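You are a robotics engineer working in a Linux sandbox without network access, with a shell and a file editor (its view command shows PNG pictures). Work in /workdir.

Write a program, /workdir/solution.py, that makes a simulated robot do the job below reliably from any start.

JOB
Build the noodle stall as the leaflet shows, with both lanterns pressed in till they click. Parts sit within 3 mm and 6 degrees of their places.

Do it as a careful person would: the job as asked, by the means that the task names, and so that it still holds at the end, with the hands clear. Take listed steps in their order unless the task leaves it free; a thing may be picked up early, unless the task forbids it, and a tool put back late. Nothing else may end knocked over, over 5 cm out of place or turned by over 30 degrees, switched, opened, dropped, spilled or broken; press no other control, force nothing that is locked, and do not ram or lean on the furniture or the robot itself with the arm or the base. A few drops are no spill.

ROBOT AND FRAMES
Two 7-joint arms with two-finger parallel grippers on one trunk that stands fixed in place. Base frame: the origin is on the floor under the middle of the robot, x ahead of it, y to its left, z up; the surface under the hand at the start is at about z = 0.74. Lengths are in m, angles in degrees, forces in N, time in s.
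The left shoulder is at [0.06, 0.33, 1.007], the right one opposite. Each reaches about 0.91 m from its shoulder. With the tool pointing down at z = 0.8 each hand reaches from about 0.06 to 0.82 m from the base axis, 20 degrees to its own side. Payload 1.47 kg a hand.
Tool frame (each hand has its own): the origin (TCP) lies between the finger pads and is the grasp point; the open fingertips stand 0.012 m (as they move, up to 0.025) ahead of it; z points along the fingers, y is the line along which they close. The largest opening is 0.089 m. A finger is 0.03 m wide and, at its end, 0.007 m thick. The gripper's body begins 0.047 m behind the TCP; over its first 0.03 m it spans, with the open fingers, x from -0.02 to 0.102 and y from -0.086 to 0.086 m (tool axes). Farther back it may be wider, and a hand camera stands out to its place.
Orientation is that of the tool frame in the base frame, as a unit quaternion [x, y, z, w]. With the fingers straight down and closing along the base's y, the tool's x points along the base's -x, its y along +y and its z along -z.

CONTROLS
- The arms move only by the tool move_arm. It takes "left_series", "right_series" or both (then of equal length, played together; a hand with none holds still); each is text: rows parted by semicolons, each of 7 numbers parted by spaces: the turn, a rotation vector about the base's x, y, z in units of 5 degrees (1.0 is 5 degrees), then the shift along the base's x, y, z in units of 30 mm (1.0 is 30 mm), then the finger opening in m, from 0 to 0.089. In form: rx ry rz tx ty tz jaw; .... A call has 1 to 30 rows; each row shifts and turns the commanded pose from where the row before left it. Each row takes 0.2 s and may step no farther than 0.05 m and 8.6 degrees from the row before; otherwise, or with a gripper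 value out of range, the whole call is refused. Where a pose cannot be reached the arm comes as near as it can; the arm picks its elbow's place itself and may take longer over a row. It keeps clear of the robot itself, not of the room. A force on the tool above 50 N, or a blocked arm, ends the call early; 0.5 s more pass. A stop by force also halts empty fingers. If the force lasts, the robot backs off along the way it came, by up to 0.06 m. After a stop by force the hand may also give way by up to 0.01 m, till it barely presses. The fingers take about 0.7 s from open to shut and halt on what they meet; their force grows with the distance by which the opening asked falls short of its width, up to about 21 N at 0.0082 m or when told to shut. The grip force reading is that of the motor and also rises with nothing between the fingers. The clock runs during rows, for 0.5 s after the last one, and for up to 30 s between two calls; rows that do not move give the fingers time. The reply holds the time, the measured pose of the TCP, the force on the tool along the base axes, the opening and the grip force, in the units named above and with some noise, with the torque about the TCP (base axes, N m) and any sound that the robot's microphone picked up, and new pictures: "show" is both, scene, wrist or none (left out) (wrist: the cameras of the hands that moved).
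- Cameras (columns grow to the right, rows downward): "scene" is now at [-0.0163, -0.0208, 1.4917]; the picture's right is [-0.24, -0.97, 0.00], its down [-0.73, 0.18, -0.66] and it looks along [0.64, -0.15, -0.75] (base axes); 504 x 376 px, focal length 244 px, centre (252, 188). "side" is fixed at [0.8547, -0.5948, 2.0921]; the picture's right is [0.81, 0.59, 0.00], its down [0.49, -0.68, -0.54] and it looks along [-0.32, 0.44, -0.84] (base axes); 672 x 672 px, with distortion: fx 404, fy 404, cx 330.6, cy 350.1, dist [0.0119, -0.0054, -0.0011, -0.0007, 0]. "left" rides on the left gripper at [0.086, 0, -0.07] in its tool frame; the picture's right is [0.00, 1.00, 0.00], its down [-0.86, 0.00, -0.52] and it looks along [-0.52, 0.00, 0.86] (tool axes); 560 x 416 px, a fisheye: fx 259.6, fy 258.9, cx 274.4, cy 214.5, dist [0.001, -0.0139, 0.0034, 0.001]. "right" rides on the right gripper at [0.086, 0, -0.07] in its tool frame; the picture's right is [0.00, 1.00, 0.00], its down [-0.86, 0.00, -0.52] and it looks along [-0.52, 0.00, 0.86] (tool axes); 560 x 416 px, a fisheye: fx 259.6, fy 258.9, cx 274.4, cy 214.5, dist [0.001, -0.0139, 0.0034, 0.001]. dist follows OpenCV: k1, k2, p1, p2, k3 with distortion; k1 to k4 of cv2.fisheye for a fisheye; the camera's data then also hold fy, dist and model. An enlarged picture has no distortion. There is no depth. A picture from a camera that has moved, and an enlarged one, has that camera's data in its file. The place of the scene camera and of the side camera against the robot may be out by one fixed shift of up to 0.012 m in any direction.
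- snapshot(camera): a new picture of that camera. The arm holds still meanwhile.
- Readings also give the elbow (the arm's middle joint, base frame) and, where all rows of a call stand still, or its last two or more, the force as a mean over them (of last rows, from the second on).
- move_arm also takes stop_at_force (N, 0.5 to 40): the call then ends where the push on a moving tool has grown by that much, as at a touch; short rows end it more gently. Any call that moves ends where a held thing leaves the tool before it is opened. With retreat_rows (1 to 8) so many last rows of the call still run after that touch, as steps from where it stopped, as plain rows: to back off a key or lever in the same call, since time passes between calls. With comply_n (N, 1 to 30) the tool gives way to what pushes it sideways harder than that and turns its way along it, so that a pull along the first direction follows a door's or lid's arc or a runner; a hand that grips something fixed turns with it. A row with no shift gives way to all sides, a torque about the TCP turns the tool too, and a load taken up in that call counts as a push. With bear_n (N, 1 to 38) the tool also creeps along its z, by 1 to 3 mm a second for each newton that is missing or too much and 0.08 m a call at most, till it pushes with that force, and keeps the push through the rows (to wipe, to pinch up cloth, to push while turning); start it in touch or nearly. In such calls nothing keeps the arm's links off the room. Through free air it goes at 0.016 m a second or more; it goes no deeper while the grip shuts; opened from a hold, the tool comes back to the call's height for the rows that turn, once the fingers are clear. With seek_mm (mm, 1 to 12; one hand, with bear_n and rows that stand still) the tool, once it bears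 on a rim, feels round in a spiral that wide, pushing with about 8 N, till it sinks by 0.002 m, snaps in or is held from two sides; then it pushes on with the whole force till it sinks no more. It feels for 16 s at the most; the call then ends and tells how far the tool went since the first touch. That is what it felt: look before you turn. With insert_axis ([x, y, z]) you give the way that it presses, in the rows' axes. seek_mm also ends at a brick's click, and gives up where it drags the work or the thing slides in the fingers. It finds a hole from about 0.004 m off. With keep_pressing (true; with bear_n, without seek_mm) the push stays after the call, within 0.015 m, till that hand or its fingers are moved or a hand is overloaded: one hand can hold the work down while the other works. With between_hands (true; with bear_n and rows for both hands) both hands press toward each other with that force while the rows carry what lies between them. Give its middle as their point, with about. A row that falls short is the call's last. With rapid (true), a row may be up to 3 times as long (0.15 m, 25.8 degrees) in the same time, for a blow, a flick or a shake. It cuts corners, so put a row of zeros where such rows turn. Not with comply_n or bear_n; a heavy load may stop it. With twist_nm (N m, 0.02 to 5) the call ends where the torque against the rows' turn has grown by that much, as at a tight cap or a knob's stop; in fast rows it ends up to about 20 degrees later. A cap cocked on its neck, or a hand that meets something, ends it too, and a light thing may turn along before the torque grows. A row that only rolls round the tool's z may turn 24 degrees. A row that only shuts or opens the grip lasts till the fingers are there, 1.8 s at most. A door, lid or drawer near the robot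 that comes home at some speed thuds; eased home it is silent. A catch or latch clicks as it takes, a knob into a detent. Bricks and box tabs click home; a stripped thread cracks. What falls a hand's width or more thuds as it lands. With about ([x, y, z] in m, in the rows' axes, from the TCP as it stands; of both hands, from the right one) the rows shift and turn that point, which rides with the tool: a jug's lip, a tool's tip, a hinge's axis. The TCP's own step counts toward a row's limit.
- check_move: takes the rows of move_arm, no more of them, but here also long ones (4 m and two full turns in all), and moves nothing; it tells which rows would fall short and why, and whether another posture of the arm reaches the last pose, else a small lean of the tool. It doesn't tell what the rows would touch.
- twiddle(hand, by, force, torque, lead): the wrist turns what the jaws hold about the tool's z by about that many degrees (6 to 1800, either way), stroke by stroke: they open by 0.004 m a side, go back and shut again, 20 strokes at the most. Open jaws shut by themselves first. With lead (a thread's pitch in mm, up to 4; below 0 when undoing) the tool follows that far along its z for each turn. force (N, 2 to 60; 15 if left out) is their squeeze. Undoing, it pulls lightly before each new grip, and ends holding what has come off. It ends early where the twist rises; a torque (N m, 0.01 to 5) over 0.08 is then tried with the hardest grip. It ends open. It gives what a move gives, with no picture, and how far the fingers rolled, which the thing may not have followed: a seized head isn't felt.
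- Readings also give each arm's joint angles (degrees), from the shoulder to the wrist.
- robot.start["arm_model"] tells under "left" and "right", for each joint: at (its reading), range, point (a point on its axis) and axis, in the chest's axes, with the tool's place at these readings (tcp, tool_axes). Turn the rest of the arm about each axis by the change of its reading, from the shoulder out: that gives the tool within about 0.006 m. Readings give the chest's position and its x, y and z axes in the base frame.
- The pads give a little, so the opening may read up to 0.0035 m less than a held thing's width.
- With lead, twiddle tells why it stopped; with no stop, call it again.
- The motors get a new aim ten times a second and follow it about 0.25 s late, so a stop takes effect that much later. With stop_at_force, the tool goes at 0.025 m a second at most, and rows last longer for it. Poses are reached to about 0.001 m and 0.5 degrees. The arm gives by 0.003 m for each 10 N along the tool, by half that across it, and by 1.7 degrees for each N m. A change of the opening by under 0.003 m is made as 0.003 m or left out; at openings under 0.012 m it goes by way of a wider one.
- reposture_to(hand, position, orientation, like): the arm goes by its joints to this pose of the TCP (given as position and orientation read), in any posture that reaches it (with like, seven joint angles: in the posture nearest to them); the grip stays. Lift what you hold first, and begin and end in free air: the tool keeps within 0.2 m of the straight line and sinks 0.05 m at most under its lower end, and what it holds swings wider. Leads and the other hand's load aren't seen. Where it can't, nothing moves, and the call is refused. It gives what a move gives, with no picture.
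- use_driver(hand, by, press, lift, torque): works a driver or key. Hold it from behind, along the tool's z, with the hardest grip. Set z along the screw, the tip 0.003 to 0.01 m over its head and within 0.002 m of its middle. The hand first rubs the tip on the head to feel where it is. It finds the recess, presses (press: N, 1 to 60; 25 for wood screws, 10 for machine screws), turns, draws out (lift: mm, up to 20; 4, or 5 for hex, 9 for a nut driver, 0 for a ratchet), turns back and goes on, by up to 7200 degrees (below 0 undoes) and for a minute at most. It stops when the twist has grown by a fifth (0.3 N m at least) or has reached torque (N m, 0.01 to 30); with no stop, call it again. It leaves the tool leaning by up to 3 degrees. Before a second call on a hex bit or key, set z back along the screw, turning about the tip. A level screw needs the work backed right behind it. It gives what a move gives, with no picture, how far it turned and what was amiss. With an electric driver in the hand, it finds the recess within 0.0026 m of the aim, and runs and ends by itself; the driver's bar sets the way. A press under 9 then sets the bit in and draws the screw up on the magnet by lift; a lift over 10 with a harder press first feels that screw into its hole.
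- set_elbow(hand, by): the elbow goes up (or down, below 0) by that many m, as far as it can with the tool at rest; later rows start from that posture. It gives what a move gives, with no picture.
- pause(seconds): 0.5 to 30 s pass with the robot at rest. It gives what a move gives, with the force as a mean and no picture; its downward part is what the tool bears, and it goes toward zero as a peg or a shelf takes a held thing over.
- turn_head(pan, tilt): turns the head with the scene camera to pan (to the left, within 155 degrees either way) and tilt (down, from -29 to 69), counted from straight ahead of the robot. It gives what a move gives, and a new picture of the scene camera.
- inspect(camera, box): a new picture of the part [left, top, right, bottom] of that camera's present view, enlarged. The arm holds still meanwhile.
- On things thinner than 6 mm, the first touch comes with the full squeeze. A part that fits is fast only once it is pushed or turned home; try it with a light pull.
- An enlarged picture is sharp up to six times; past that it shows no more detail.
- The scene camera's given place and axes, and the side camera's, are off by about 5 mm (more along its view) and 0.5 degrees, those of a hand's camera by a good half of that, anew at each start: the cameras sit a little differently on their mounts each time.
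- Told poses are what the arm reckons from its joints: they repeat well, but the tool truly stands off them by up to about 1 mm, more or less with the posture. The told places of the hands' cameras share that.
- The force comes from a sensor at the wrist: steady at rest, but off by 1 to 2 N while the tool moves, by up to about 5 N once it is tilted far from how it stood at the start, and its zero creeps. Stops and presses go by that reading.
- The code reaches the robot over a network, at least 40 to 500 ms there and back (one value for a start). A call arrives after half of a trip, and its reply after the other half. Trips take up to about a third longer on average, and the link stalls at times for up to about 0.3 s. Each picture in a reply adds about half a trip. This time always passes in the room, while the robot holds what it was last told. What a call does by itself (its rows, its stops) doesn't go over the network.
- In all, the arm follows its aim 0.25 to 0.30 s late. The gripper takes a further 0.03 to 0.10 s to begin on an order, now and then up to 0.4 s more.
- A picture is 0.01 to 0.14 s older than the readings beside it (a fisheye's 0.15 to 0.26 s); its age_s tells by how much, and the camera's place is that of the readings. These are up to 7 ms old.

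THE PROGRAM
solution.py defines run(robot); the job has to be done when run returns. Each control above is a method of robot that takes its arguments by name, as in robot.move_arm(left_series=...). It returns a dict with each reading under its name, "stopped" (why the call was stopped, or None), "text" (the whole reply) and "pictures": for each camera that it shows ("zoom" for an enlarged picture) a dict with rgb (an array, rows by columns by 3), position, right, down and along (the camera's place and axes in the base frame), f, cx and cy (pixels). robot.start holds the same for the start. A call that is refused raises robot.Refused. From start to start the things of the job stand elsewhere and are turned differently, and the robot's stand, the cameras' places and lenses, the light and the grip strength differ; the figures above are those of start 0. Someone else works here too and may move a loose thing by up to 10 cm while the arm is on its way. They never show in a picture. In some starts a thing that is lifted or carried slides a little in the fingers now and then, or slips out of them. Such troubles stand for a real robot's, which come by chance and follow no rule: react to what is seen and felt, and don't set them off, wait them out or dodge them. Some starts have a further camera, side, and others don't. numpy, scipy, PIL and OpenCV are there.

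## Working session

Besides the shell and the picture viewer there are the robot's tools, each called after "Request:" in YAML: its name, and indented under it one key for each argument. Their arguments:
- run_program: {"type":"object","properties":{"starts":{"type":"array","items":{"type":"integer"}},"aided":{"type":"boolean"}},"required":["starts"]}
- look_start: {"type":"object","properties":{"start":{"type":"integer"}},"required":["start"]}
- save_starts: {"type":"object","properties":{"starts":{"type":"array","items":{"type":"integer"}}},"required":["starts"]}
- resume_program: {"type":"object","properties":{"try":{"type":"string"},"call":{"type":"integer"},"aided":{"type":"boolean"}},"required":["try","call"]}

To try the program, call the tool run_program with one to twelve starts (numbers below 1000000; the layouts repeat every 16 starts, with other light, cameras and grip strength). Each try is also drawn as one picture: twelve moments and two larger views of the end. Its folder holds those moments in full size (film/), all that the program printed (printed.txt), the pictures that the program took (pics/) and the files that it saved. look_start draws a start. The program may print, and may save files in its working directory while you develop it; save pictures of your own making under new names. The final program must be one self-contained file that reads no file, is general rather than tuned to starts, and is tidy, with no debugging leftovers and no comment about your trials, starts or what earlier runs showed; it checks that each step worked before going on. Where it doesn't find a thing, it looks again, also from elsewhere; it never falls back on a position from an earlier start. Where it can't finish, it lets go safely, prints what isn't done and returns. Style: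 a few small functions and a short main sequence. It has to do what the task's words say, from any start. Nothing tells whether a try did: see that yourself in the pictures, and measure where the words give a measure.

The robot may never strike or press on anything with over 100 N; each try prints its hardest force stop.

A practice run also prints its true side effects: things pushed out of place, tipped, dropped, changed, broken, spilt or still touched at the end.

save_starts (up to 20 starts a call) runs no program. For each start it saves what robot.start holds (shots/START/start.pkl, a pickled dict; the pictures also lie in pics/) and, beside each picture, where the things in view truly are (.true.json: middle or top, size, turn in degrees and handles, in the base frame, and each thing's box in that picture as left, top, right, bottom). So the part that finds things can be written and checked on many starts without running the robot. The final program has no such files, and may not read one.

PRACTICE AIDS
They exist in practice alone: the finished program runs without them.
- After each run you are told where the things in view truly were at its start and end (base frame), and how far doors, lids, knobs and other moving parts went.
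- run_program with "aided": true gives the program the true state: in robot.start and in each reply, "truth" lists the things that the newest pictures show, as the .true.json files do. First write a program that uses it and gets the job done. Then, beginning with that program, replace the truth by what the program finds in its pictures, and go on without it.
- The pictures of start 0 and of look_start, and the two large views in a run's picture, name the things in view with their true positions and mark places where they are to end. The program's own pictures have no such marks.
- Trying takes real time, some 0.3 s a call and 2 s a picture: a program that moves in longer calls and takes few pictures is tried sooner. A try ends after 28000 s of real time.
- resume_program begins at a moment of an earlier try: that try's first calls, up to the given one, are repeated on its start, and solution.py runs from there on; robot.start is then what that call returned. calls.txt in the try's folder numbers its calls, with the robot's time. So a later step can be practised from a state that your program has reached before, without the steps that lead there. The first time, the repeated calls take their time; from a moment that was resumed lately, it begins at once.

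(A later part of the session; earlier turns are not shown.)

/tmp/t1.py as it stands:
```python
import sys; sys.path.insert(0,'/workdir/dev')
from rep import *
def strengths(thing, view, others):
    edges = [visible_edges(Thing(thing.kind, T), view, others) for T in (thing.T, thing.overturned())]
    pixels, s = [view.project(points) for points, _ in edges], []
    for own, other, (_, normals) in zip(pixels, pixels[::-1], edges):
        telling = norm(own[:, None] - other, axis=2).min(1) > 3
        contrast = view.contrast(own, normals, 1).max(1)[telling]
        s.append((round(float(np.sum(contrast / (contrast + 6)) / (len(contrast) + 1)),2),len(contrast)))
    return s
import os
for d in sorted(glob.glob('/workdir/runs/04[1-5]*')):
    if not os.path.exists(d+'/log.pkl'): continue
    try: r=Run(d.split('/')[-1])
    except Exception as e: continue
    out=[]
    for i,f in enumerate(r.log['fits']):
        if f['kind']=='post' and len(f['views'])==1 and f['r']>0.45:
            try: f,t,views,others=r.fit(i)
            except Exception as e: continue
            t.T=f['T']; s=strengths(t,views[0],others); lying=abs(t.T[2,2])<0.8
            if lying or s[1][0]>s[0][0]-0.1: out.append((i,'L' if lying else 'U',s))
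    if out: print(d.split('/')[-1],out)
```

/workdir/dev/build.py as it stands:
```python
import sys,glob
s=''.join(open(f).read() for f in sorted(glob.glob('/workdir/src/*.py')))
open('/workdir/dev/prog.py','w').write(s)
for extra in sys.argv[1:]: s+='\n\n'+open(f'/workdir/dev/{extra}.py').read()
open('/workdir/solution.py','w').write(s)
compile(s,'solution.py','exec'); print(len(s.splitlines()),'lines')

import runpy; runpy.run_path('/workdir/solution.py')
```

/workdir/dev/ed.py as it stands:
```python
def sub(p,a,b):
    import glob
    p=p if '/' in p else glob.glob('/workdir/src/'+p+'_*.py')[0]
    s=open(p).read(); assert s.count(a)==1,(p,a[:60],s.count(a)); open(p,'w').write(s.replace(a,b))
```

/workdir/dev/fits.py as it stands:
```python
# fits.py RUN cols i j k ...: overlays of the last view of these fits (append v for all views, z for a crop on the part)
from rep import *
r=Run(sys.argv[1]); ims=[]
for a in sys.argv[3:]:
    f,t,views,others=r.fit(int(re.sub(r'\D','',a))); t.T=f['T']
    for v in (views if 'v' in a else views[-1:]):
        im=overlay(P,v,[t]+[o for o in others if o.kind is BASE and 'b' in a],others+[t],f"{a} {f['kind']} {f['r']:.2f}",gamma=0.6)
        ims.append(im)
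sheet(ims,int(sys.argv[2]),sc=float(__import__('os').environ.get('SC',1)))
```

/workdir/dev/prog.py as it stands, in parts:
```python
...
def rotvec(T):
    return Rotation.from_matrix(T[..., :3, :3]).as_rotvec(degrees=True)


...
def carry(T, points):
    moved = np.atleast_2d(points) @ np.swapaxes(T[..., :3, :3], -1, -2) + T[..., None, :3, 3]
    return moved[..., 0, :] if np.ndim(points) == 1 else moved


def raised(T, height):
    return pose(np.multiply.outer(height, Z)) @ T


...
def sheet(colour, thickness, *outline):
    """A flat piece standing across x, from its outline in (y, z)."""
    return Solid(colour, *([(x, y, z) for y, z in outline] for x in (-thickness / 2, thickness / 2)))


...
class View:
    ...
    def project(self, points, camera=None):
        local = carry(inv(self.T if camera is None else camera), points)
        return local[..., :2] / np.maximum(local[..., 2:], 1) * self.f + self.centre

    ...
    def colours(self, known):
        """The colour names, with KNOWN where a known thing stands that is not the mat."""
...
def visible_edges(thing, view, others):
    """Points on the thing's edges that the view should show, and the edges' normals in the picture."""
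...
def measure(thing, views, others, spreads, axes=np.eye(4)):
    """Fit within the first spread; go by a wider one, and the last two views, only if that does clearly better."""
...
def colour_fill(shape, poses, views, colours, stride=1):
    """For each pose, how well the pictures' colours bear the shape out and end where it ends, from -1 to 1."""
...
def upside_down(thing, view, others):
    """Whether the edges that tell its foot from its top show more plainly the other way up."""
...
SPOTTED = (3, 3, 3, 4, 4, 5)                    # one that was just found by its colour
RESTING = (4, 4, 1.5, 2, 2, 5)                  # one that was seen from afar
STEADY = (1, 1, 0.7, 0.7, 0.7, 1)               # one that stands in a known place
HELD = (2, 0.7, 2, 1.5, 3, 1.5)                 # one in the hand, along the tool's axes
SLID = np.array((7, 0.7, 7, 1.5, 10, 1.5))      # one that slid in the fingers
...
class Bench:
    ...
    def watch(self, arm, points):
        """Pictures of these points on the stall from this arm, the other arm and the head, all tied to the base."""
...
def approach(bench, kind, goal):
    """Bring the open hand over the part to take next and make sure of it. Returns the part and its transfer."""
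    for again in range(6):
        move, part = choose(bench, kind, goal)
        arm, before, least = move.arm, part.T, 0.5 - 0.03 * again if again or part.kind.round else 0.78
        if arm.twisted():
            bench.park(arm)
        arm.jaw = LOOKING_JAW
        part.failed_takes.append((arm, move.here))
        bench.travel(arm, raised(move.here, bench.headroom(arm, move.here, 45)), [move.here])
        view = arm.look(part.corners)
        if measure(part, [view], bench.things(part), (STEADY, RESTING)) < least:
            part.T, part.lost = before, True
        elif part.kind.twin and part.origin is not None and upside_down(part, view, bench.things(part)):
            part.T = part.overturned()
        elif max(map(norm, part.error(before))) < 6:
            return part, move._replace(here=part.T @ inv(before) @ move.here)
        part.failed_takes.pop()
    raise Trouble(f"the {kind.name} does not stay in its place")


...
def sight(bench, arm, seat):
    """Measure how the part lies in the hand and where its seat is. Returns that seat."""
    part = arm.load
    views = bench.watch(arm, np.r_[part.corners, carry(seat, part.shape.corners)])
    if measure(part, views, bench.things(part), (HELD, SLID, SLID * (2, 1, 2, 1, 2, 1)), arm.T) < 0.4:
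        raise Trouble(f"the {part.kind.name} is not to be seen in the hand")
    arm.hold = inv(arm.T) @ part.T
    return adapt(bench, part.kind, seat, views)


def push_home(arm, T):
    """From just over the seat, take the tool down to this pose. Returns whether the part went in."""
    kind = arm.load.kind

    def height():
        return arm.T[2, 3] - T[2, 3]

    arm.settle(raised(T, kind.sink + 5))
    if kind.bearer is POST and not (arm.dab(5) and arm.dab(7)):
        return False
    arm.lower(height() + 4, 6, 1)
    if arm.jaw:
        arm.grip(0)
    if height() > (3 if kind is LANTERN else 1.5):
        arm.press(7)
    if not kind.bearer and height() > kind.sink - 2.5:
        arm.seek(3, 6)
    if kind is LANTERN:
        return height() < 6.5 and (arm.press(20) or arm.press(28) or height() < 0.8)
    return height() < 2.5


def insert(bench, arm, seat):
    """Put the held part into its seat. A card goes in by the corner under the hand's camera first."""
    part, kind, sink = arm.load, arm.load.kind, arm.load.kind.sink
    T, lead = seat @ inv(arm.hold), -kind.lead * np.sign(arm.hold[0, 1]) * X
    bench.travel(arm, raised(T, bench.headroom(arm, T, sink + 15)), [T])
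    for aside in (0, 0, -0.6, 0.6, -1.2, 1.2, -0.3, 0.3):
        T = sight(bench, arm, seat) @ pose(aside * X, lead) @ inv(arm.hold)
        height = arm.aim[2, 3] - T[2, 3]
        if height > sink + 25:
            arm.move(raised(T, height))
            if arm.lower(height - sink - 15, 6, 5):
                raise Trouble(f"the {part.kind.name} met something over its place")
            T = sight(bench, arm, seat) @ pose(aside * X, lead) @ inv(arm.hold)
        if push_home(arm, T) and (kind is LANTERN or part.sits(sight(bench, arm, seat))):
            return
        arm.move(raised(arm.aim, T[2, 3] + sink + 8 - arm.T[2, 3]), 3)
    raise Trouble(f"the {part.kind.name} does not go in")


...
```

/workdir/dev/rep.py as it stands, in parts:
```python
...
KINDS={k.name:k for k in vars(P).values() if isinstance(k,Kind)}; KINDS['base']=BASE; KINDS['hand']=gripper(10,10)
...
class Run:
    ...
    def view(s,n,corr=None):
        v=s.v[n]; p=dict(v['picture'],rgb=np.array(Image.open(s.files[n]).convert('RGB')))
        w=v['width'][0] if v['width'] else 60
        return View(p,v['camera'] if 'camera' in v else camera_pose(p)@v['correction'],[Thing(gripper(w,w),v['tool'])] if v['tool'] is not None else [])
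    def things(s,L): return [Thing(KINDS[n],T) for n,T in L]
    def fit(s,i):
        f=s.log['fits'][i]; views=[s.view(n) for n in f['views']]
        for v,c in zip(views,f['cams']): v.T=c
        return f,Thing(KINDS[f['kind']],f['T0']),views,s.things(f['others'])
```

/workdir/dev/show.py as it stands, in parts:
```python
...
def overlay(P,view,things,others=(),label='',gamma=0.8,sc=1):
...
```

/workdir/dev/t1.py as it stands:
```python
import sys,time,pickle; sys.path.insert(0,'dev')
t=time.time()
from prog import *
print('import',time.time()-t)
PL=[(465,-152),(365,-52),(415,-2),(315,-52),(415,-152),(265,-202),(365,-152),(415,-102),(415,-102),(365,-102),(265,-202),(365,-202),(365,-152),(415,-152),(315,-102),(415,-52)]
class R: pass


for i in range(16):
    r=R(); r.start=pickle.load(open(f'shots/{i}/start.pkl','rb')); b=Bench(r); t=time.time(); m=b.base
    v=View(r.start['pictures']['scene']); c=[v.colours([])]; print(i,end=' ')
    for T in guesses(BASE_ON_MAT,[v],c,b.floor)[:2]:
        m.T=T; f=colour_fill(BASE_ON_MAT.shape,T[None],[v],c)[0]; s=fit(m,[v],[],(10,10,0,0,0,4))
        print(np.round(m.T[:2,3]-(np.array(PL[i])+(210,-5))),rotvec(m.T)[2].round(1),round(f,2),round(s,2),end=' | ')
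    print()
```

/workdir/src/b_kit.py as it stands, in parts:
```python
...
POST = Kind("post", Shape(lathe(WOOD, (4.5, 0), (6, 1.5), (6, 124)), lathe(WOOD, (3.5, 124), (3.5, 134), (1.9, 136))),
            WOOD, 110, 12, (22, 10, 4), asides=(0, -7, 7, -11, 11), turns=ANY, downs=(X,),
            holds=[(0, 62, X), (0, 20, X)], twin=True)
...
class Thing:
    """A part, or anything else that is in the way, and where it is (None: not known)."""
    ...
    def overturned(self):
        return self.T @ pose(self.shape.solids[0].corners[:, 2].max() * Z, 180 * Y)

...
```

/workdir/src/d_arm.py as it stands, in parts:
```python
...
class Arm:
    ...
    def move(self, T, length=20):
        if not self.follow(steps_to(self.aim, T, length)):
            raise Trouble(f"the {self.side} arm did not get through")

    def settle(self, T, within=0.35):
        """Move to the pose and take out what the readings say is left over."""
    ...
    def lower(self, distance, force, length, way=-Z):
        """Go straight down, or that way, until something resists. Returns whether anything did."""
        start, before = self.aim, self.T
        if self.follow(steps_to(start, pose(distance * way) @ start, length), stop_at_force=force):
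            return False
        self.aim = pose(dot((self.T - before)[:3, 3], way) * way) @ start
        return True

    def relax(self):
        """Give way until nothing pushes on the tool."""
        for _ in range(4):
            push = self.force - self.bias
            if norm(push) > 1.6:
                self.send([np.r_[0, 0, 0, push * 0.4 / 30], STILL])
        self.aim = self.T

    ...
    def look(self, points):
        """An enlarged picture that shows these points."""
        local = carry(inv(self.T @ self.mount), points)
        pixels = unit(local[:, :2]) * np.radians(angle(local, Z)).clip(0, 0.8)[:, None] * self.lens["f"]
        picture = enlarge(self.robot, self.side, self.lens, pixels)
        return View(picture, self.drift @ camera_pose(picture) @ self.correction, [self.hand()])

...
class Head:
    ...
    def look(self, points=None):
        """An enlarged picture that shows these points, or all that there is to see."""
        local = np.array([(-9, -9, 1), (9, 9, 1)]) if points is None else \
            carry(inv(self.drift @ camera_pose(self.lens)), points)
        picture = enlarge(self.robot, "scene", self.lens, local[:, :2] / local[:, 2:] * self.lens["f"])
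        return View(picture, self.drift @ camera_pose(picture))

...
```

```bash
cd /workdir/dev; python3 build.py debug; python3 /tmp/t1.py 2>&1 | sed 's/, [0-9]*)/)/g; s/[(),]//g; s/'"'"'//g' | cut -c1-900
```

```text
1940 lines
041_start55 [236 L [0.76 0.23] 237 L [0.76 0.23]]
041_start64 [233 L [0.68 0.24] 234 L [0.68 0.24] 235 L [0.73 0.19] 236 L [0.73 0.2]]
042_start61 [168 U [0.46 0.4]]
045_start71 [203 L [0.77 0.23] 204 L [0.77 0.22] 226 L [0.82 0.5] 227 L [0.82 0.51] 228 L [0.77 0.21] 229 L [0.78 0.22] 230 L [0.76 0.21] 231 L [0.77 0.19]]
045_start74 [250 L [0.57 0.19] 251 L [0.58 0.2] 252 L [0.58 0.19] 253 L [0.61 0.19] 256 L [0.5 0.34] 257 L [0.51 0.33] 258 L [0.51 0.34] 259 L [0.5 0.33] 260 L [0.29 0.23] 261 L [0.31 0.22] 262 L [0.29 0.22] 263 L [0.31 0.23] 264 L [0.72 0.45] 265 L [0.72 0.43] 266 L [0.72 0.26] 267 L [0.72 0.28]]
045_start75 [266 L [0.45 0.3] 267 L [0.44 0.37] 268 L [0.44 0.38] 269 L [0.44 0.39] 335 L [0.53 0.33] 336 L [0.57 0.34] 337 L [0.58 0.33] 338 L [0.58 0.33] 416 L [0.48 0.27] 417 L [0.51 0.27] 418 L [0.51 0.37] 419 L [0.51 0.37] 485 L [0.41 0.31] 486 L [0.43 0.32] 487 L [0.44 0.32] 488 L [0.43 0.31]]
045_start78 [159 U [0.23 0.29] 160 U [0.28 0.28] 161 U [0.28 0.35] 162 U [0.3 0.39] 163 U [0.36 0.28] 164 U [0.36 0.29] 167 U [0.37 0.28] 168 U [0.37 0.28] 169 U [0.38 0.31] 171 U [0.36 0.37] 172 U [0.41 0.37]]
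```

```bash
cd /workdir/dev; python3 - <<'EOF'
from rep import *
r=Run('045_start75'); ims=[]
for i in (268,338,419):
    f,t,views,others=r.fit(i); t.T=f['T']; v=views[0]
    o=Thing(POST,t.overturned()); 
    for th in (t,o):
        s=[fit(th,views,others,sp) for sp in (SPOTTED,STEADY)]
        cols=[v.colours(others)]
        print(i,np.round(s,2),'fill',colour_fill(POST.shape,th.T[None],views,cols), P.inv(r.true)@th.T[:,3], th.T[:3,2])
        ims.append(overlay(P,v,[th],others+[th],str(i)))
sheet(ims,3,sc=0.8)
EOF
```

```text
268 [0.62 0.62] fill [0.66] [  42.84 -428.45   -8.33    1.  ] [0.07 1.   0.01]
268 [0.86 0.85] fill [0.7] [  50.66 -307.66   14.7     1.  ] [-0.06 -0.98 -0.21]
338 [0.65 0.66] fill [0.71] [  44.33 -425.03   -8.52    1.  ] [0.07 1.   0.03]
338 [0.9  0.91] fill [0.69] [  51.58 -303.82   13.49    1.  ] [-0.06 -0.98 -0.2 ]
419 [0.61 0.62] fill [0.7] [  42.41 -421.54   -8.91    1.  ] [0.07 1.   0.03]
419 [0.89 0.89] fill [0.68] [  49.68 -300.39   13.18    1.  ] [-0.06 -0.98 -0.21]
```

View /workdir/v.png

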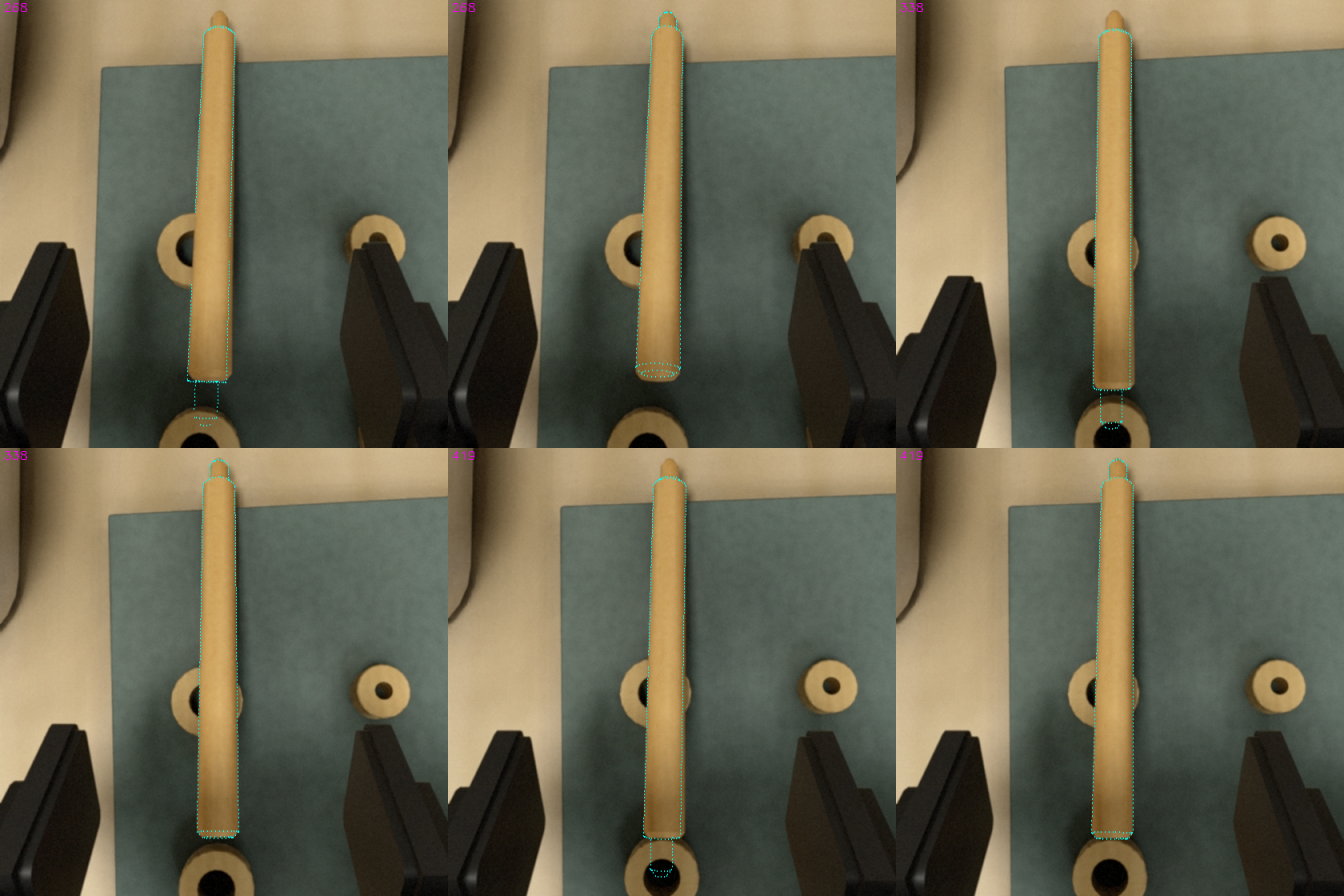

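```bash
cd /workdir/dev; cat > /tmp/t1.py <<'EOF'
import sys; sys.path.insert(0,'/workdir/dev')
from rep import *
def strengths(thing, o, view, others):
    edges = [visible_edges(t, view, others) for t in (thing, o)]
    pixels, s = [view.project(points) for points, _ in edges], []
    for own, other, (_, normals) in zip(pixels, pixels[::-1], edges):
        telling = norm(own[:, None] - other, axis=2).min(1) > 3
        contrast = view.contrast(own, normals, 1).max(1)[telling]
        s.append(round(float(np.sum(contrast / (contrast + 6)) / (len(contrast) + 1)),2))
    return s
import os
for d in sorted(glob.glob('/workdir/runs/0[34]*')):
    if not os.path.exists(d+'/log.pkl') or d<'/workdir/runs/036': continue
    try: r=Run(d.split('/')[-1])
    except Exception as e: continue
    out=[]; last={}
    for i,f in enumerate(r.log['fits']):
        if KINDS[f['kind']].twin and len(f['views'])==1 and f['r']>0.45 and f['views'][0] is not None: last[f['views'][0]]=i
    for i in last.values():
        try: f,t,views,others=r.fit(i)
        except Exception as e: continue
        t.T=f['T']; lying=abs(t.T[2,2])<0.97
        if not lying and i%5: continue
        o=Thing(t.kind,t.overturned()); s0=strengths(t,o,views[0],others)
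        m=measure(o,views,others,(STEADY,SPOTTED)); s=strengths(t,o,views[0],others)
        if lying and (max(s[1]-s[0],s0[1]-s0[0])>-0.12) or s[1]>s[0]-0.03 or s0[1]>s0[0]-0.03: out.append(f"\n   {i} {f['kind']} {'L' if lying else 'U'} old {s0} new {s} sup {f['r']:.2f} {m:.2f}")
    if out: print(d.split('/')[-1],''.join(out))
EOF
time python3 /tmp/t1.py 2>&1 | cut -c1-200
```

```text
039_start62 
   120 window wall U old [0.4, 0.52] new [0.2, 0.63] sup 0.94 0.95
041_start52 
   135 window wall U old [0.61, 0.56] new [0.6, 0.67] sup 0.95 0.94
041_start55 
   95 menu wall U old [0.71, 0.45] new [0.71, 0.68] sup 0.82 0.76
   145 window wall U old [0.65, 0.57] new [0.68, 0.67] sup 0.96 0.94
042_start61 
   115 window wall U old [0.65, 0.46] new [0.66, 0.66] sup 0.69 0.82
   140 window wall U old [0.34, 0.42] new [0.16, 0.39] sup 0.92 0.93
042_start63 
   460 sign U old [0.69, 0.68] new [0.65, 0.71] sup 0.90 0.88
045_start71 
   135 window wall U old [0.69, 0.65] new [0.73, 0.76] sup 0.79 0.73
   227 post L old [0.82, 0.51] new [0.83, 0.8] sup 0.97 1.00
045_start74 
   120 window wall U old [0.43, 0.26] new [0.52, 0.61] sup 0.80 0.79
   263 post L old [0.31, 0.23] new [0.31, 0.22] sup 0.70 0.70
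045_start75 
   269 post L old [0.44, 0.39] new [0.59, 0.65] sup 0.64 0.78
   338 post L old [0.58, 0.33] new [0.53, 0.71] sup 0.64 0.84
   419 post L old [0.51, 0.37] new [0.52, 0.69] sup 0.67 0.82
   488 post L old [0.43, 0.31] new [0.48, 0.69] sup 0.64 0.85
045_start76 
   145 window wall U old [0.34, 0.45] new [0.35, 0.42] sup 0.65 0.64
   163 window wall L old [0.36, 0.32] new [0.28, 0.54] sup 0.62 0.63
real	0m22.583s
user	0m35.805s
sys	0m1.085s
```

```bash
cd /workdir/dev; grep -n "fit#35[89]\|fit#36[0-9]" -A1 ../runs/045_start76/debug.txt | cut -c1-200 | head -40; python3 fits.py 045_start76 4 365v
```

```text
322:[1326|773]   fit#360 gable beam [265, 266, 267, 268] 0.53 moved [ 0.9  0.  -1.8] [1.6 0.1 0.8]
323:[1326|773]   fit#361 gable beam [265, 266, 267, 268] 0.55 moved [ 0. -0.  0.] [ 0.4 -0.2 -0.1]
324:[1326|773]   fit#362 gable beam [267, 268] 0.64 moved [ 5.8 -1.7 -2.7] [-2.7  1.9 -1.2]
325:[1326|773]   fit#363 gable beam [265, 266, 267, 268] 0.53 moved [1.5 0.8 0.3] [ 3.1 -0.7  1.4]
326:[1326|773]   fit#364 gable beam [267, 268] 0.57 moved [ 5.2 -0.7 -2.4] [-1.5  1.6 -0.1]
327:[1326|773]   fit#365 gable beam [265, 266, 267, 268] 0.49 moved [3.6 0.6 0.4] [ 0.2 -0.1  0.8]
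328-[1326|773]   sight foot [ 1.82  2.51 27.72] rot [ 2.64 -0.41  0.56] | seat [0. 0. 0.]
--
336:[1342|786]   fit#369 gable beam [269, 270, 271, 272] 0.54 moved [ 1.1 -0.4  1.3] [-0.7  1.1 -0.9]
337-[1342|786]   fit#370 gable beam [269, 270, 271, 272] 0.55 moved [0.1 0.  0.4] [ 0.2 -0.2  0. ]
```

View /workdir/v.png

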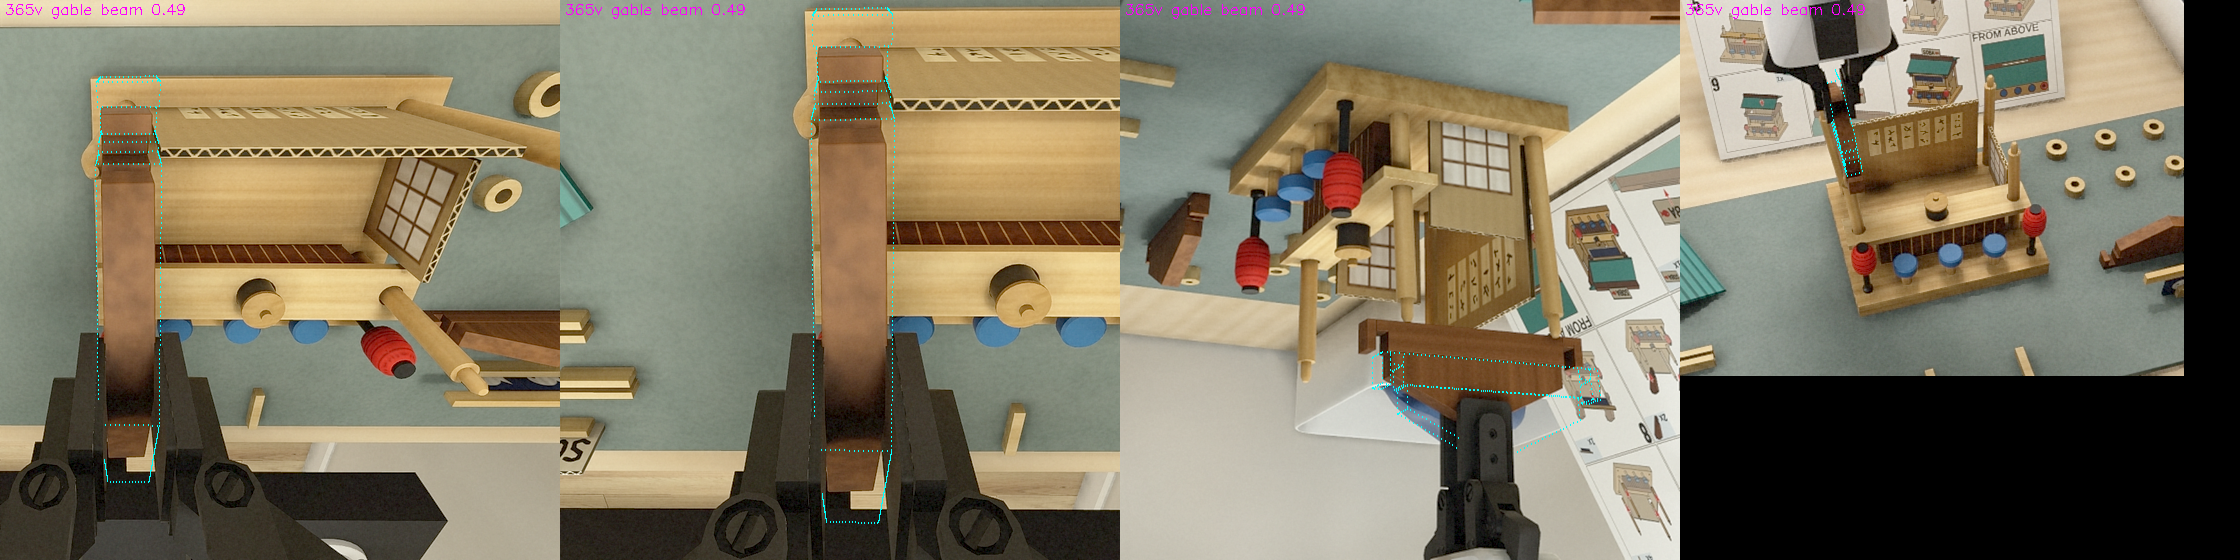

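```bash
cd /workdir/dev; python3 - <<'EOF'
from ed import sub
sub('c','''def measure(thing, views, others, spreads, axes=np.eye(4)):
    """Fit within the first spread; go by a wider one, and the last two views, only if that does clearly better."""
    start, best = thing.T, (-1, thing.T)
    for rank, spread in enumerate(spreads):
        if best[0] < 0.78:
            thing.T = start
''','''def measure(thing, views, others, spreads, axes=np.eye(4), rivals=()):
    """Fit within the first spread. A wider one, or a start from a rival pose, counts only if it does clearly better."""
    trials, best = [*product([thing.T], spreads), *product(rivals, spreads[1:])], (-1, thing.T)
    for rank, (start, spread) in enumerate(trials):
        if best[0] < 0.78:
            thing.T = start
''')
EOF
python3 build.py debug; cat > /tmp/t2.py <<'EOF'
import sys,os; sys.path.insert(0,'/workdir/dev')
from rep import *
for d in sorted(glob.glob('/workdir/runs/04[1-5]*')):
    if not os.path.exists(d+'/log.pkl'): continue
    r=Run(d.split('/')[-1]); seen=set(); F=r.log['fits']
    for i,f in enumerate(F):
        if np.allclose(f['spread'],HELD) and len(f['views'])>1 and tuple(f['views']) not in seen:
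            seen.add(tuple(f['views']))
            same=[g['r']-0.07*(k>1) for k,g in enumerate(F[i:i+6]) if g['views']==f['views'] and g['kind']==f['kind'] and np.allclose(g['spread'],HELD)]
            if max(same)>0.68: continue
            f,t,views,others=r.fit(i); T0=t.T; axes=f['a'][0]
            a=measure(t,views,others,(HELD,SLID,SLID*(2,1,2,1,2,1)),axes); Ta=t.T; t.T=T0
            b=measure(t,views,others,(HELD,SLID),axes,raised(T0,[-7,-14,-21]))
            print(d.split('/')[-1],i,f['kind'],len(views),f'{a:.2f} {b:.2f}',(carry(Ta-T0,t.kind.hub)).round(1),(carry(t.T-T0,t.kind.hub)).round(1),rotvec(t.T@inv(T0)).round(0),flush=True)
EOF
time python3 /tmp/t2.py
```

```text
1940 lines
041_start53 182 post 4 0.66 0.66 [-0.  -0.5  0.3] [-0.  -0.5  0.3] [ 2.  0. -0.]
041_start55 415 roof 4 0.66 0.66 [-0.2 -0.3 -0. ] [-0.2 -0.3 -0. ] [0. 0. 0.]
042_start58 204 post 4 0.64 0.64 [ 0.2  1.2 -0.5] [ 0.2  1.2 -0.5] [ 1.  0. -0.]
042_start60 51 stool 4 0.66 0.66 [ 0.2  0.3 -0.2] [ 0.2  0.3 -0.2] [ 0.  0. -2.]
042_start60 71 stool 4 0.65 0.65 [ 0.4  0.2 -0.7] [ 0.2  0.1 -1. ] [-0.  0. -0.]
042_start60 339 gable beam 4 0.67 0.67 [-0.3 -0.5  0.9] [-0.3 -0.5  0.9] [ 0. -0. -0.]
042_start60 415 sign 4 0.63 0.63 [-0.   0.1 -1.1] [-0.   0.1 -1.1] [ 3. -0.  0.]
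042_start61 322 lantern 3 0.68 0.68 [0.9 0.6 0.3] [0.9 0.6 0.3] [1. 0. 1.]
042_start61 464 sign 4 0.62 0.62 [-0.7  0.5  0. ] [-0.7  0.5  0. ] [ 2. -0. -0.]
042_start63 215 post 4 0.63 0.63 [-0.3  0.1  0.1] [-0.3  0.1  0.1] [1. 0. 0.]
042_start67 166 post 4 0.65 0.67 [-0.2 -0.1 -0.7] [ 0.2  0.  -7. ] [ 0.  0. -0.]
042_start67 291 pot 4 0.67 0.67 [-0.  -0.2  0.2] [-0.  -0.2  0.2] [-0. -0.  1.]
042_start67 396 gable beam 4 0.68 0.68 [0.3 0.3 0.6] [0.3 0.3 0.6] [-0.  0.  0.]
042_start67 437 roof 4 0.61 0.61 [0.5 2.7 3.2] [0.5 2.7 3.2] [ 0. -2. -0.]
042_start67 447 roof 4 0.61 0.61 [-0.3 -0.2 -0.6] [-0.3 -0.2 -0.6] [ 1. -0. -0.]
045_start69 26 stool 4 0.64 0.64 [-1.8  0.5 -1. ] [-1.8  0.5 -1. ] [-0. -1. -0.]
045_start69 352 lantern 3 0.62 0.62 [-0.  -0.   0.1] [-0.  -0.   0.1] [ 1.  1. -0.]
045_start70 269 pot 4 0.60 0.60 [-2.   0.4 -0.7] [-2.   0.4 -0.7] [ 0. -1.  1.]
045_start72 295 lantern 4 0.68 0.68 [ 1.8 -0.  -0.6] [ 1.8 -0.  -0.6] [1. 2. 0.]
045_start72 418 sign 4 0.65 0.65 [ 0.5  0.2 -0.5] [ 0.5  0.2 -0.5] [ 1. -0.  1.]
045_start74 470 sign 4 0.66 0.66 [-1.4  2.7  1.3] [-1.4  2.7  1.3] [ 0. -0. -1.]
045_start74 479 sign 4 0.65 0.65 [-0.6  0.7 -0.6] [-0.6  0.7 -0.6] [ 2.  0. -1.]
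045_start75 64 stool 4 0.63 0.63 [-0.9  0.5 -1. ] [-0.9  0.5 -1. ] [1. 1. 0.]
045_start75 423 post 4 0.63 0.65 [ 3.4 -4.  -0.5] [  6.6 -10.1 -12. ] [9. 5. 0.]
045_start76 360 gable beam 4 0.55 0.77 [ 1.  -0.  -1.8] [ -0.8  -0.3 -18.3] [1. 1. 0.]
045_start76 415 curtain 4 0.60 0.60 [-0.9 -0.5  0.1] [-0.9 -0.5  0.1] [ 1. -1.  0.]
045_start77 42 stool 4 0.68 0.68 [-1.4 -0.1 -1.2] [-1.4 -0.1 -1.2] [-0.  3. -0.]
045_start77 304 pot 4 0.66 0.66 [-0.5 -1.5 -0.8] [-0.5 -1.5 -0.8] [0. 1. 1.]
045_start78 194 post 4 0.67 0.67 [-0.1 -0.1 -1.1] [-0.1 -0.1 -1.1] [ 0. -0.  0.]
045_start78 254 post 4 0.66 0.66 [ 0.2 -0.2 -0.1] [ 0.2 -0.2 -0.1] [ 0.  0. -1.]
045_start78 345 lantern 4 0.67 0.67 [ 0.6 -0.7  0.5] [ 0.6 -0.7  0.5] [ 1.  2. -0.]
045_start79 131 window wall 4 0.66 0.66 [ 1.5 -0.2  0.3] [ 1.5 -0.2  0.3] [ 0.  1. -1.]
045_start79 203 post 4 0.67 0.67 [ 0.6  0.2 -0.2] [ 0.6  0.2 -0.2] [0. 0. 1.]
045_start79 317 lantern 3 0.67 0.67 [-0.1  1.   0.6] [-0.1  1.   0.6] [-0.  0.  0.]
045_start79 429 roof 4 0.65 0.65 [ 0.7 -0.4 -1.2] [ 0.7 -0.4 -1.2] [ 0.  1. -0.]
real	1m15.053s
user	2m11.901s
sys	0m2.080s
```

```bash
cd /workdir/dev; grep -n "fit#16[5-9]\|fit#17[0-9]" -A3 ../runs/042_start67/debug.txt | cut -c1-200 | head -24; python3 - <<'EOF'
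from rep import *
r=Run('042_start67'); f,t,views,others=r.fit(166); T0=t.T; axes=f['a'][0]; ims=[]
a=measure(t,views,others,(HELD,SLID,SLID*(2,1,2,1,2,1)),axes)
ims+=[overlay(P,v,[t],others+[t],'a') for v in views[1:]]; t.T=T0
b=measure(t,views,others,(HELD,SLID),axes,raised(T0,[-7,-14,-21]))
ims+=[overlay(P,v,[t],others+[t],'b') for v in views[1:]]
sheet(ims,3,sc=0.9)
EOF
```

```text
155:[614|396]   fit#166 post [139, 140, 141, 142] 0.65 moved [-0.2 -0.1 -0.7] [ 0.2 -0.3 -0. ]
156:[614|396]   fit#169 post [139, 140, 141, 142] 0.65 moved [-0.2 -0.1 -0.7] [ 0.5  0.1 -0.1]
157:[614|396]   fit#171 post [139, 140, 141, 142] 0.65 moved [-0.2 -0.1 -0.6] [ 0.5  0.1 -0.1]
158-[614|396]   sight foot [ 0.21  1.06 -0.03] rot [ 0.71 -0.29 -0.  ] | seat 
159:[621|404]   fit#175 post [143, 144, 145, 146] 0.80 moved [0.5 0.7 0.6] [-0.5  0.2 -0.1]
160-[621|404]   DONE post foot [0.23 0.71 0.6 ] rot [ 0.18 -0.04 -0.07]
161-[621|404] STEP post [ 48. -80. -12.] tilt 0.0 yaw 0.0
162:[630|407]   fit#176 post [147] 0.92 moved [1.1 0.3 0.9] [ 0.  -0.1 -0.4]
163-[638|412]     shut right 12.0 [  53.3 -350.5   96.4] tilt 0.1 yaw 59.3 roll -66 f [-0.3 -0.3  0.1]
164-[646|415]       joints right [  2.  15.  20.  95.  -5.  71. -66.]
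165-[646|419]   fit#181 post [148, 149, 150, 151] 0.85 moved [ 0.1 -0.7 -0.8] [ 0.1 -0.   0. ]
```

View /workdir/v.png

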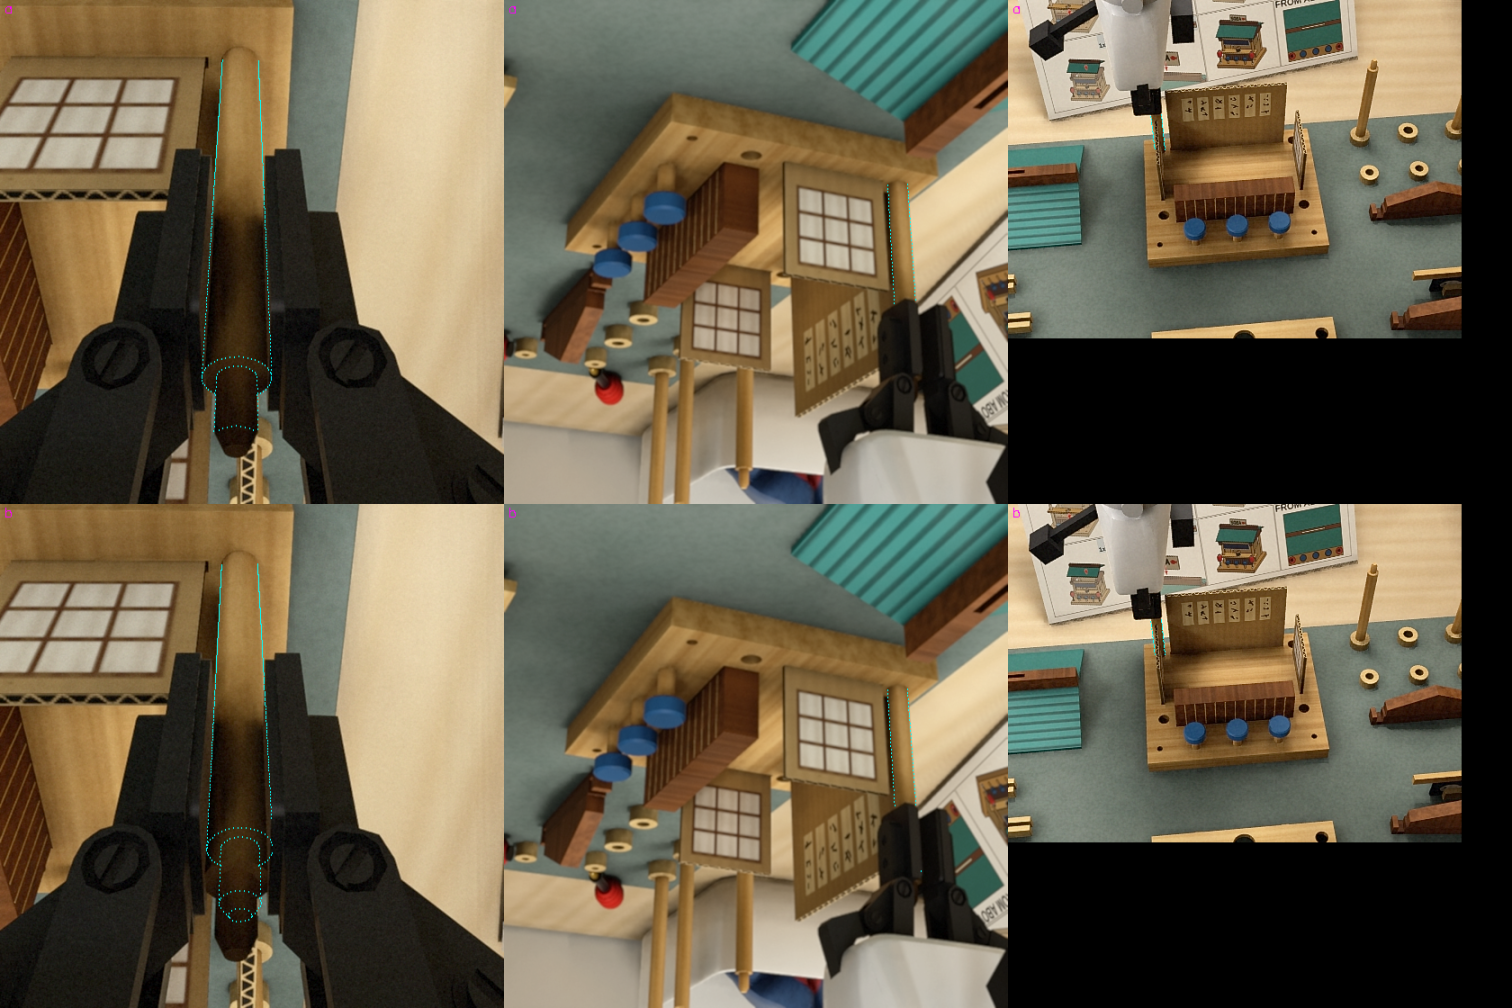

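```bash
cd /workdir/dev; python3 - <<'EOF'
from ed import sub
sub('c','''    """Fit within the first spread. A wider one, or a start from a rival pose, counts only if it does clearly better."""
    trials, best = [*product([thing.T], spreads), *product(rivals, spreads[1:])], (-1, thing.T)
    for rank, (start, spread) in enumerate(trials):
        if best[0] < 0.78:
            thing.T = start
            fit(thing, views[-2:] if rank else views, others, spread, axes)
            best = max(best, (fit(thing, views, others, spreads[0], axes) - 0.07 * bool(rank), thing.T), key=first)
''','''    """Fit within the first spread. A wider one, or a rival pose and spread, counts only if it does clearly better."""
    trials, best = [(thing.T, spread, 0.07 * bool(rank)) for rank, spread in enumerate(spreads)], (-1, thing.T)
    for start, spread, handicap in trials + [(*rival, 0.14) for rival in rivals]:
        if best[0] < 0.78:
            thing.T = start
            fit(thing, views[-2:] if handicap else views, others, spread, axes)
            best = max(best, (fit(thing, views, others, spreads[0], axes) - handicap, thing.T), key=first)
''')
sub('g','''    part = arm.load
    views = bench.watch(arm, np.r_[part.corners, carry(seat, part.shape.corners)])
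    if measure(part, views, bench.things(part), (HELD, SLID, SLID * (2, 1, 2, 1, 2, 1)), arm.T) < 0.4:
''','''    part = arm.load
    views = bench.watch(arm, np.r_[part.corners, carry(seat, part.shape.corners)])
    slips = [(raised(part.T, -depth), SLID) for depth in (7, 14, 21)]
    if measure(part, views, bench.things(part), (HELD, SLID, SLID * (2, 1, 2, 1, 2, 1)), arm.T, slips) < 0.5:
''')
sub('g','''        view = arm.look(part.corners)
        if measure(part, [view], bench.things(part), (STEADY, RESTING)) < least:
            part.T, part.lost = before, True
        elif part.kind.twin and part.origin is not None and upside_down(part, view, bench.things(part)):
''','''        view, others = arm.look(part.corners), bench.things(part)
        twins = [(part.overturned(), SPOTTED)] if part.kind.twin and part.T[2, 2] < 0.9 else []
        if measure(part, [view], others, (STEADY, RESTING), rivals=twins) < least:
            part.T, part.lost = before, True
        elif twins and upside_down(part, view, others):
''')
sub('d','''    def relax(self):''','''    def descend(self, T, length):
        """Move over the pose and go down to it, unless something resists. Returns whether it got there."""
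        height = max(self.aim[2, 3] - T[2, 3], 0)
        self.move(raised(T, height), 8)
        return not self.lower(height, 6, length)

    def relax(self):''')
sub('g','''    arm.settle(raised(T, kind.sink + 5))
    if kind.bearer is POST''','''    if not arm.descend(raised(T, kind.sink + 5), 3):
        return False
    arm.settle(arm.aim)
    if kind.bearer is POST''')
sub('g','''        height = arm.aim[2, 3] - T[2, 3]
        if height > sink + 25:
            arm.move(raised(T, height))
            if arm.lower(height - sink - 15, 6, 5):
''','''        if arm.aim[2, 3] - T[2, 3] > sink + 25:
            if not arm.descend(raised(T, sink + 15), 5):
''')
sub('g','''arm.move(raised(arm.aim, T[2, 3] + sink + 8 - arm.T[2, 3]), 3)''','''arm.move(raised(arm.aim, max(T[2, 3] + sink + 8 - arm.T[2, 3], 8)), 3)''')
EOF
python3 build.py debug; cat > /tmp/t3.py <<'EOF'
import sys,os; sys.path.insert(0,'/workdir/dev')
from rep import *
for d in sorted(glob.glob('/workdir/runs/0[34]*')):
    if not os.path.exists(d+'/log.pkl') or d<'/workdir/runs/036': continue
    r=Run(d.split('/')[-1]); out=[]
    for i,f in enumerate(r.log['finds']):
        if len(f['views'])>3 or f['T'] is None: continue
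        try: views=[r.view(n) for n in f['views']]
        except Exception: continue
        t=Thing(KINDS[f['kind']],f['T']); others=r.things(f['others']); s=fit(t,views,others,STEADY)
        fill=colour_fill(t.shape,t.T[None],views,[v.colours(others) for v in views])[0]
        out.append(f"{i}:{f['kind'][:5]}/{len(views)} {s:.2f}+{fill:.2f}={s+fill:.2f}")
    if out: print(d.split('/')[-1],' | '.join(out),flush=True)
EOF
time python3 /tmp/t3.py
```

```text
1948 lines
039_start62 10:lante/1 0.91+0.63=1.55 | 11:lante/1 0.82+0.68=1.50 | 12:lante/1 0.89+0.68=1.57 | 13:lante/1 0.82+0.58=1.41 | 14:lante/1 0.93+0.62=1.55 | 15:lante/1 0.89+0.64=1.53 | 16:lante/1 0.80+0.63=1.44 | 17:lante/1 0.86+0.62=1.48 | 18:lante/1 0.90+0.62=1.52 | 19:lante/1 0.86+0.62=1.48 | 20:lante/1 0.84+0.65=1.49 | 21:lante/1 0.86+0.63=1.49 | 22:lante/1 0.83+0.65=1.47 | 23:lante/1 0.94+0.64=1.58 | 24:lante/1 0.91+0.61=1.53 | 25:lante/1 0.81+0.66=1.47 | 26:lante/1 0.91+0.64=1.55 | 27:lante/1 0.91+0.66=1.58 | 28:lante/1 0.84+0.65=1.49
039_start65 10:lante/1 0.79+0.53=1.32 | 11:lante/1 0.83+0.58=1.40 | 12:lante/1 0.93+0.67=1.60
039_start66 10:stool/1 0.87+0.67=1.54 | 12:menu /2 0.76+0.46=1.22 | 13:windo/1 0.91+0.18=1.09 | 14:windo/1 0.86+0.16=1.02 | 15:lante/1 0.86+0.63=1.49 | 16:lante/1 0.79+0.55=1.34 | 17:lante/1 0.73+0.58=1.31 | 18:lante/1 0.73+0.66=1.39 | 19:lante/1 0.86+0.62=1.48 | 20:lante/1 0.82+0.64=1.46 | 21:lante/1 0.87+0.63=1.50 | 22:lante/1 0.80+0.64=1.44 | 23:lante/1 0.85+0.61=1.46 | 24:lante/1 0.81+0.57=1.38 | 25:lante/1 0.80+0.62=1.42
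040_start62 0:lante/1 0.94+0.62=1.56
041_start52 10:stool/1 0.68+0.63=1.31 | 12:menu /2 0.84+0.56=1.40 | 13:lante/1 0.86+0.62=1.49 | 14:roof/1 1.00+0.73=1.73
041_start53 10:lante/1 0.90+0.62=1.52
041_start54 10:stool/1 0.92+0.65=1.57 | 11:stool/1 0.93+0.59=1.52 | 12:pot/1 0.89+0.54=1.42 | 13:lante/1 0.87+0.63=1.50 | 14:lante/1 0.90+0.62=1.51
041_start55 10:stool/1 0.85+0.70=1.55 | 11:post/1 0.98+0.69=1.67 | 12:stool/1 0.56+0.51=1.07 | 13:stool/1 0.87+0.67=1.54 | 14:lante/1 0.93+0.64=1.57
041_start64 10:post/1 0.98+0.68=1.66 | 11:menu /1 0.95+0.23=1.18 | 12:post/1 0.98+0.62=1.60 | 13:lante/1 0.87+0.59=1.46 | 14:lante/1 0.88+0.66=1.55 | 15:roof/1 1.00+0.68=1.68
042_start57 11:menu /2 0.84+0.58=1.42 | 12:lante/1 0.88+0.60=1.48
042_start58 10:pot/1 0.85+0.43=1.28 | 11:lante/1 0.78+0.58=1.36
042_start59 13:windo/3 0.73+0.58=1.31 | 15:windo/2 0.90+0.13=1.03
042_start60 11:windo/2 0.88+0.38=1.26 | 12:pot/1 0.77+0.59=1.36 | 13:lante/1 0.88+0.66=1.54
042_start61 10:windo/1 0.94+0.17=1.11 | 11:lante/1 0.80+0.56=1.36 | 12:lante/1 0.79+0.65=1.44
042_start63 11:menu /2 0.85+0.35=1.20 | 12:windo/1 0.91+0.15=1.06 | 13:lante/1 0.77+0.61=1.38
042_start67 10:stool/1 0.88+0.65=1.52 | 11:lante/1 0.78+0.64=1.41
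044_start61 0:lante/1 0.66+0.56=1.22
045_start68 10:lante/1 0.88+0.63=1.51 | 11:gable/1 0.93+0.51=1.45 | 12:roof/1 1.00+0.72=1.72
045_start69 10:windo/1 0.92+0.22=1.14 | 11:pot/1 0.85+0.46=1.32 | 12:lante/1 0.81+0.57=1.39 | 13:curta/1 0.99+0.29=1.28 | 14:curta/1 0.99+0.33=1.31 | 15:curta/1 0.96+0.33=1.28
045_start70 10:pot/1 0.81+0.55=1.36 | 11:lante/1 0.89+0.59=1.48 | 12:lante/1 0.86+0.62=1.48
045_start71 10:stool/1 0.82+0.70=1.52 | 11:post/1 0.99+0.71=1.70 | 12:stool/1 0.93+0.66=1.59 | 13:post/1 0.97+0.69=1.66 | 14:pot/1 0.89+0.38=1.27 | 15:post/1 0.98+0.67=1.65 | 16:post/1 1.00+0.60=1.60 | 17:lante/1 0.93+0.65=1.58
045_start72 10:lante/1 0.69+0.57=1.26
045_start73 10:windo/1 0.89+0.16=1.04 | 11:lante/1 0.86+0.63=1.48
045_start74 10:post/1 0.81+0.59=1.40 | 11:post/1 0.89+0.62=1.52 | 12:gable/1 0.95+0.48=1.43 | 13:post/1 0.96+0.53=1.49 | 14:post/1 0.99+0.63=1.62 | 15:lante/1 0.87+0.56=1.43
045_start75 12:menu /3 0.87+0.34=1.21 | 13:windo/1 0.86+0.08=0.95 | 14:windo/1 0.89+0.12=1.01 | 15:post/1 0.94+0.28=1.21 | 16:post/1 0.95+0.63=1.58 | 17:post/1 0.91+0.66=1.56 | 18:post/1 0.94+0.67=1.60 | 19:post/1 0.87+0.69=1.55 | 20:post/1 0.90+0.68=1.58
045_start76 11:windo/2 0.94+0.43=1.37 | 13:windo/2 0.86+0.37=1.23 | 14:windo/1 1.00+0.49=1.49 | 15:windo/1 1.00+0.71=1.71 | 16:pot/1 0.86+0.50=1.36 | 17:lante/1 0.88+0.65=1.52 | 18:gable/1 0.93+0.43=1.35 | 20:sign/2 0.64+0.74=1.39 | 24:sign/3 0.55+0.71=1.26 | 26:sign/2 0.60+0.61=1.21
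045_start77 10:lante/1 0.84+0.66=1.51
045_start78 10:windo/1 0.90+0.22=1.12 | 11:lante/1 0.80+0.55=1.35 | 12:gable/1 0.96+0.61=1.56 | 13:gable/1 0.86+0.41=1.27 | 14:curta/1 0.82+0.22=1.04
045_start79 11:menu /2 0.78+0.39=1.17 | 12:lante/1 0.86+0.62=1.48
real	0m41.094s
user	0m55.761s
sys	0m1.809s
```

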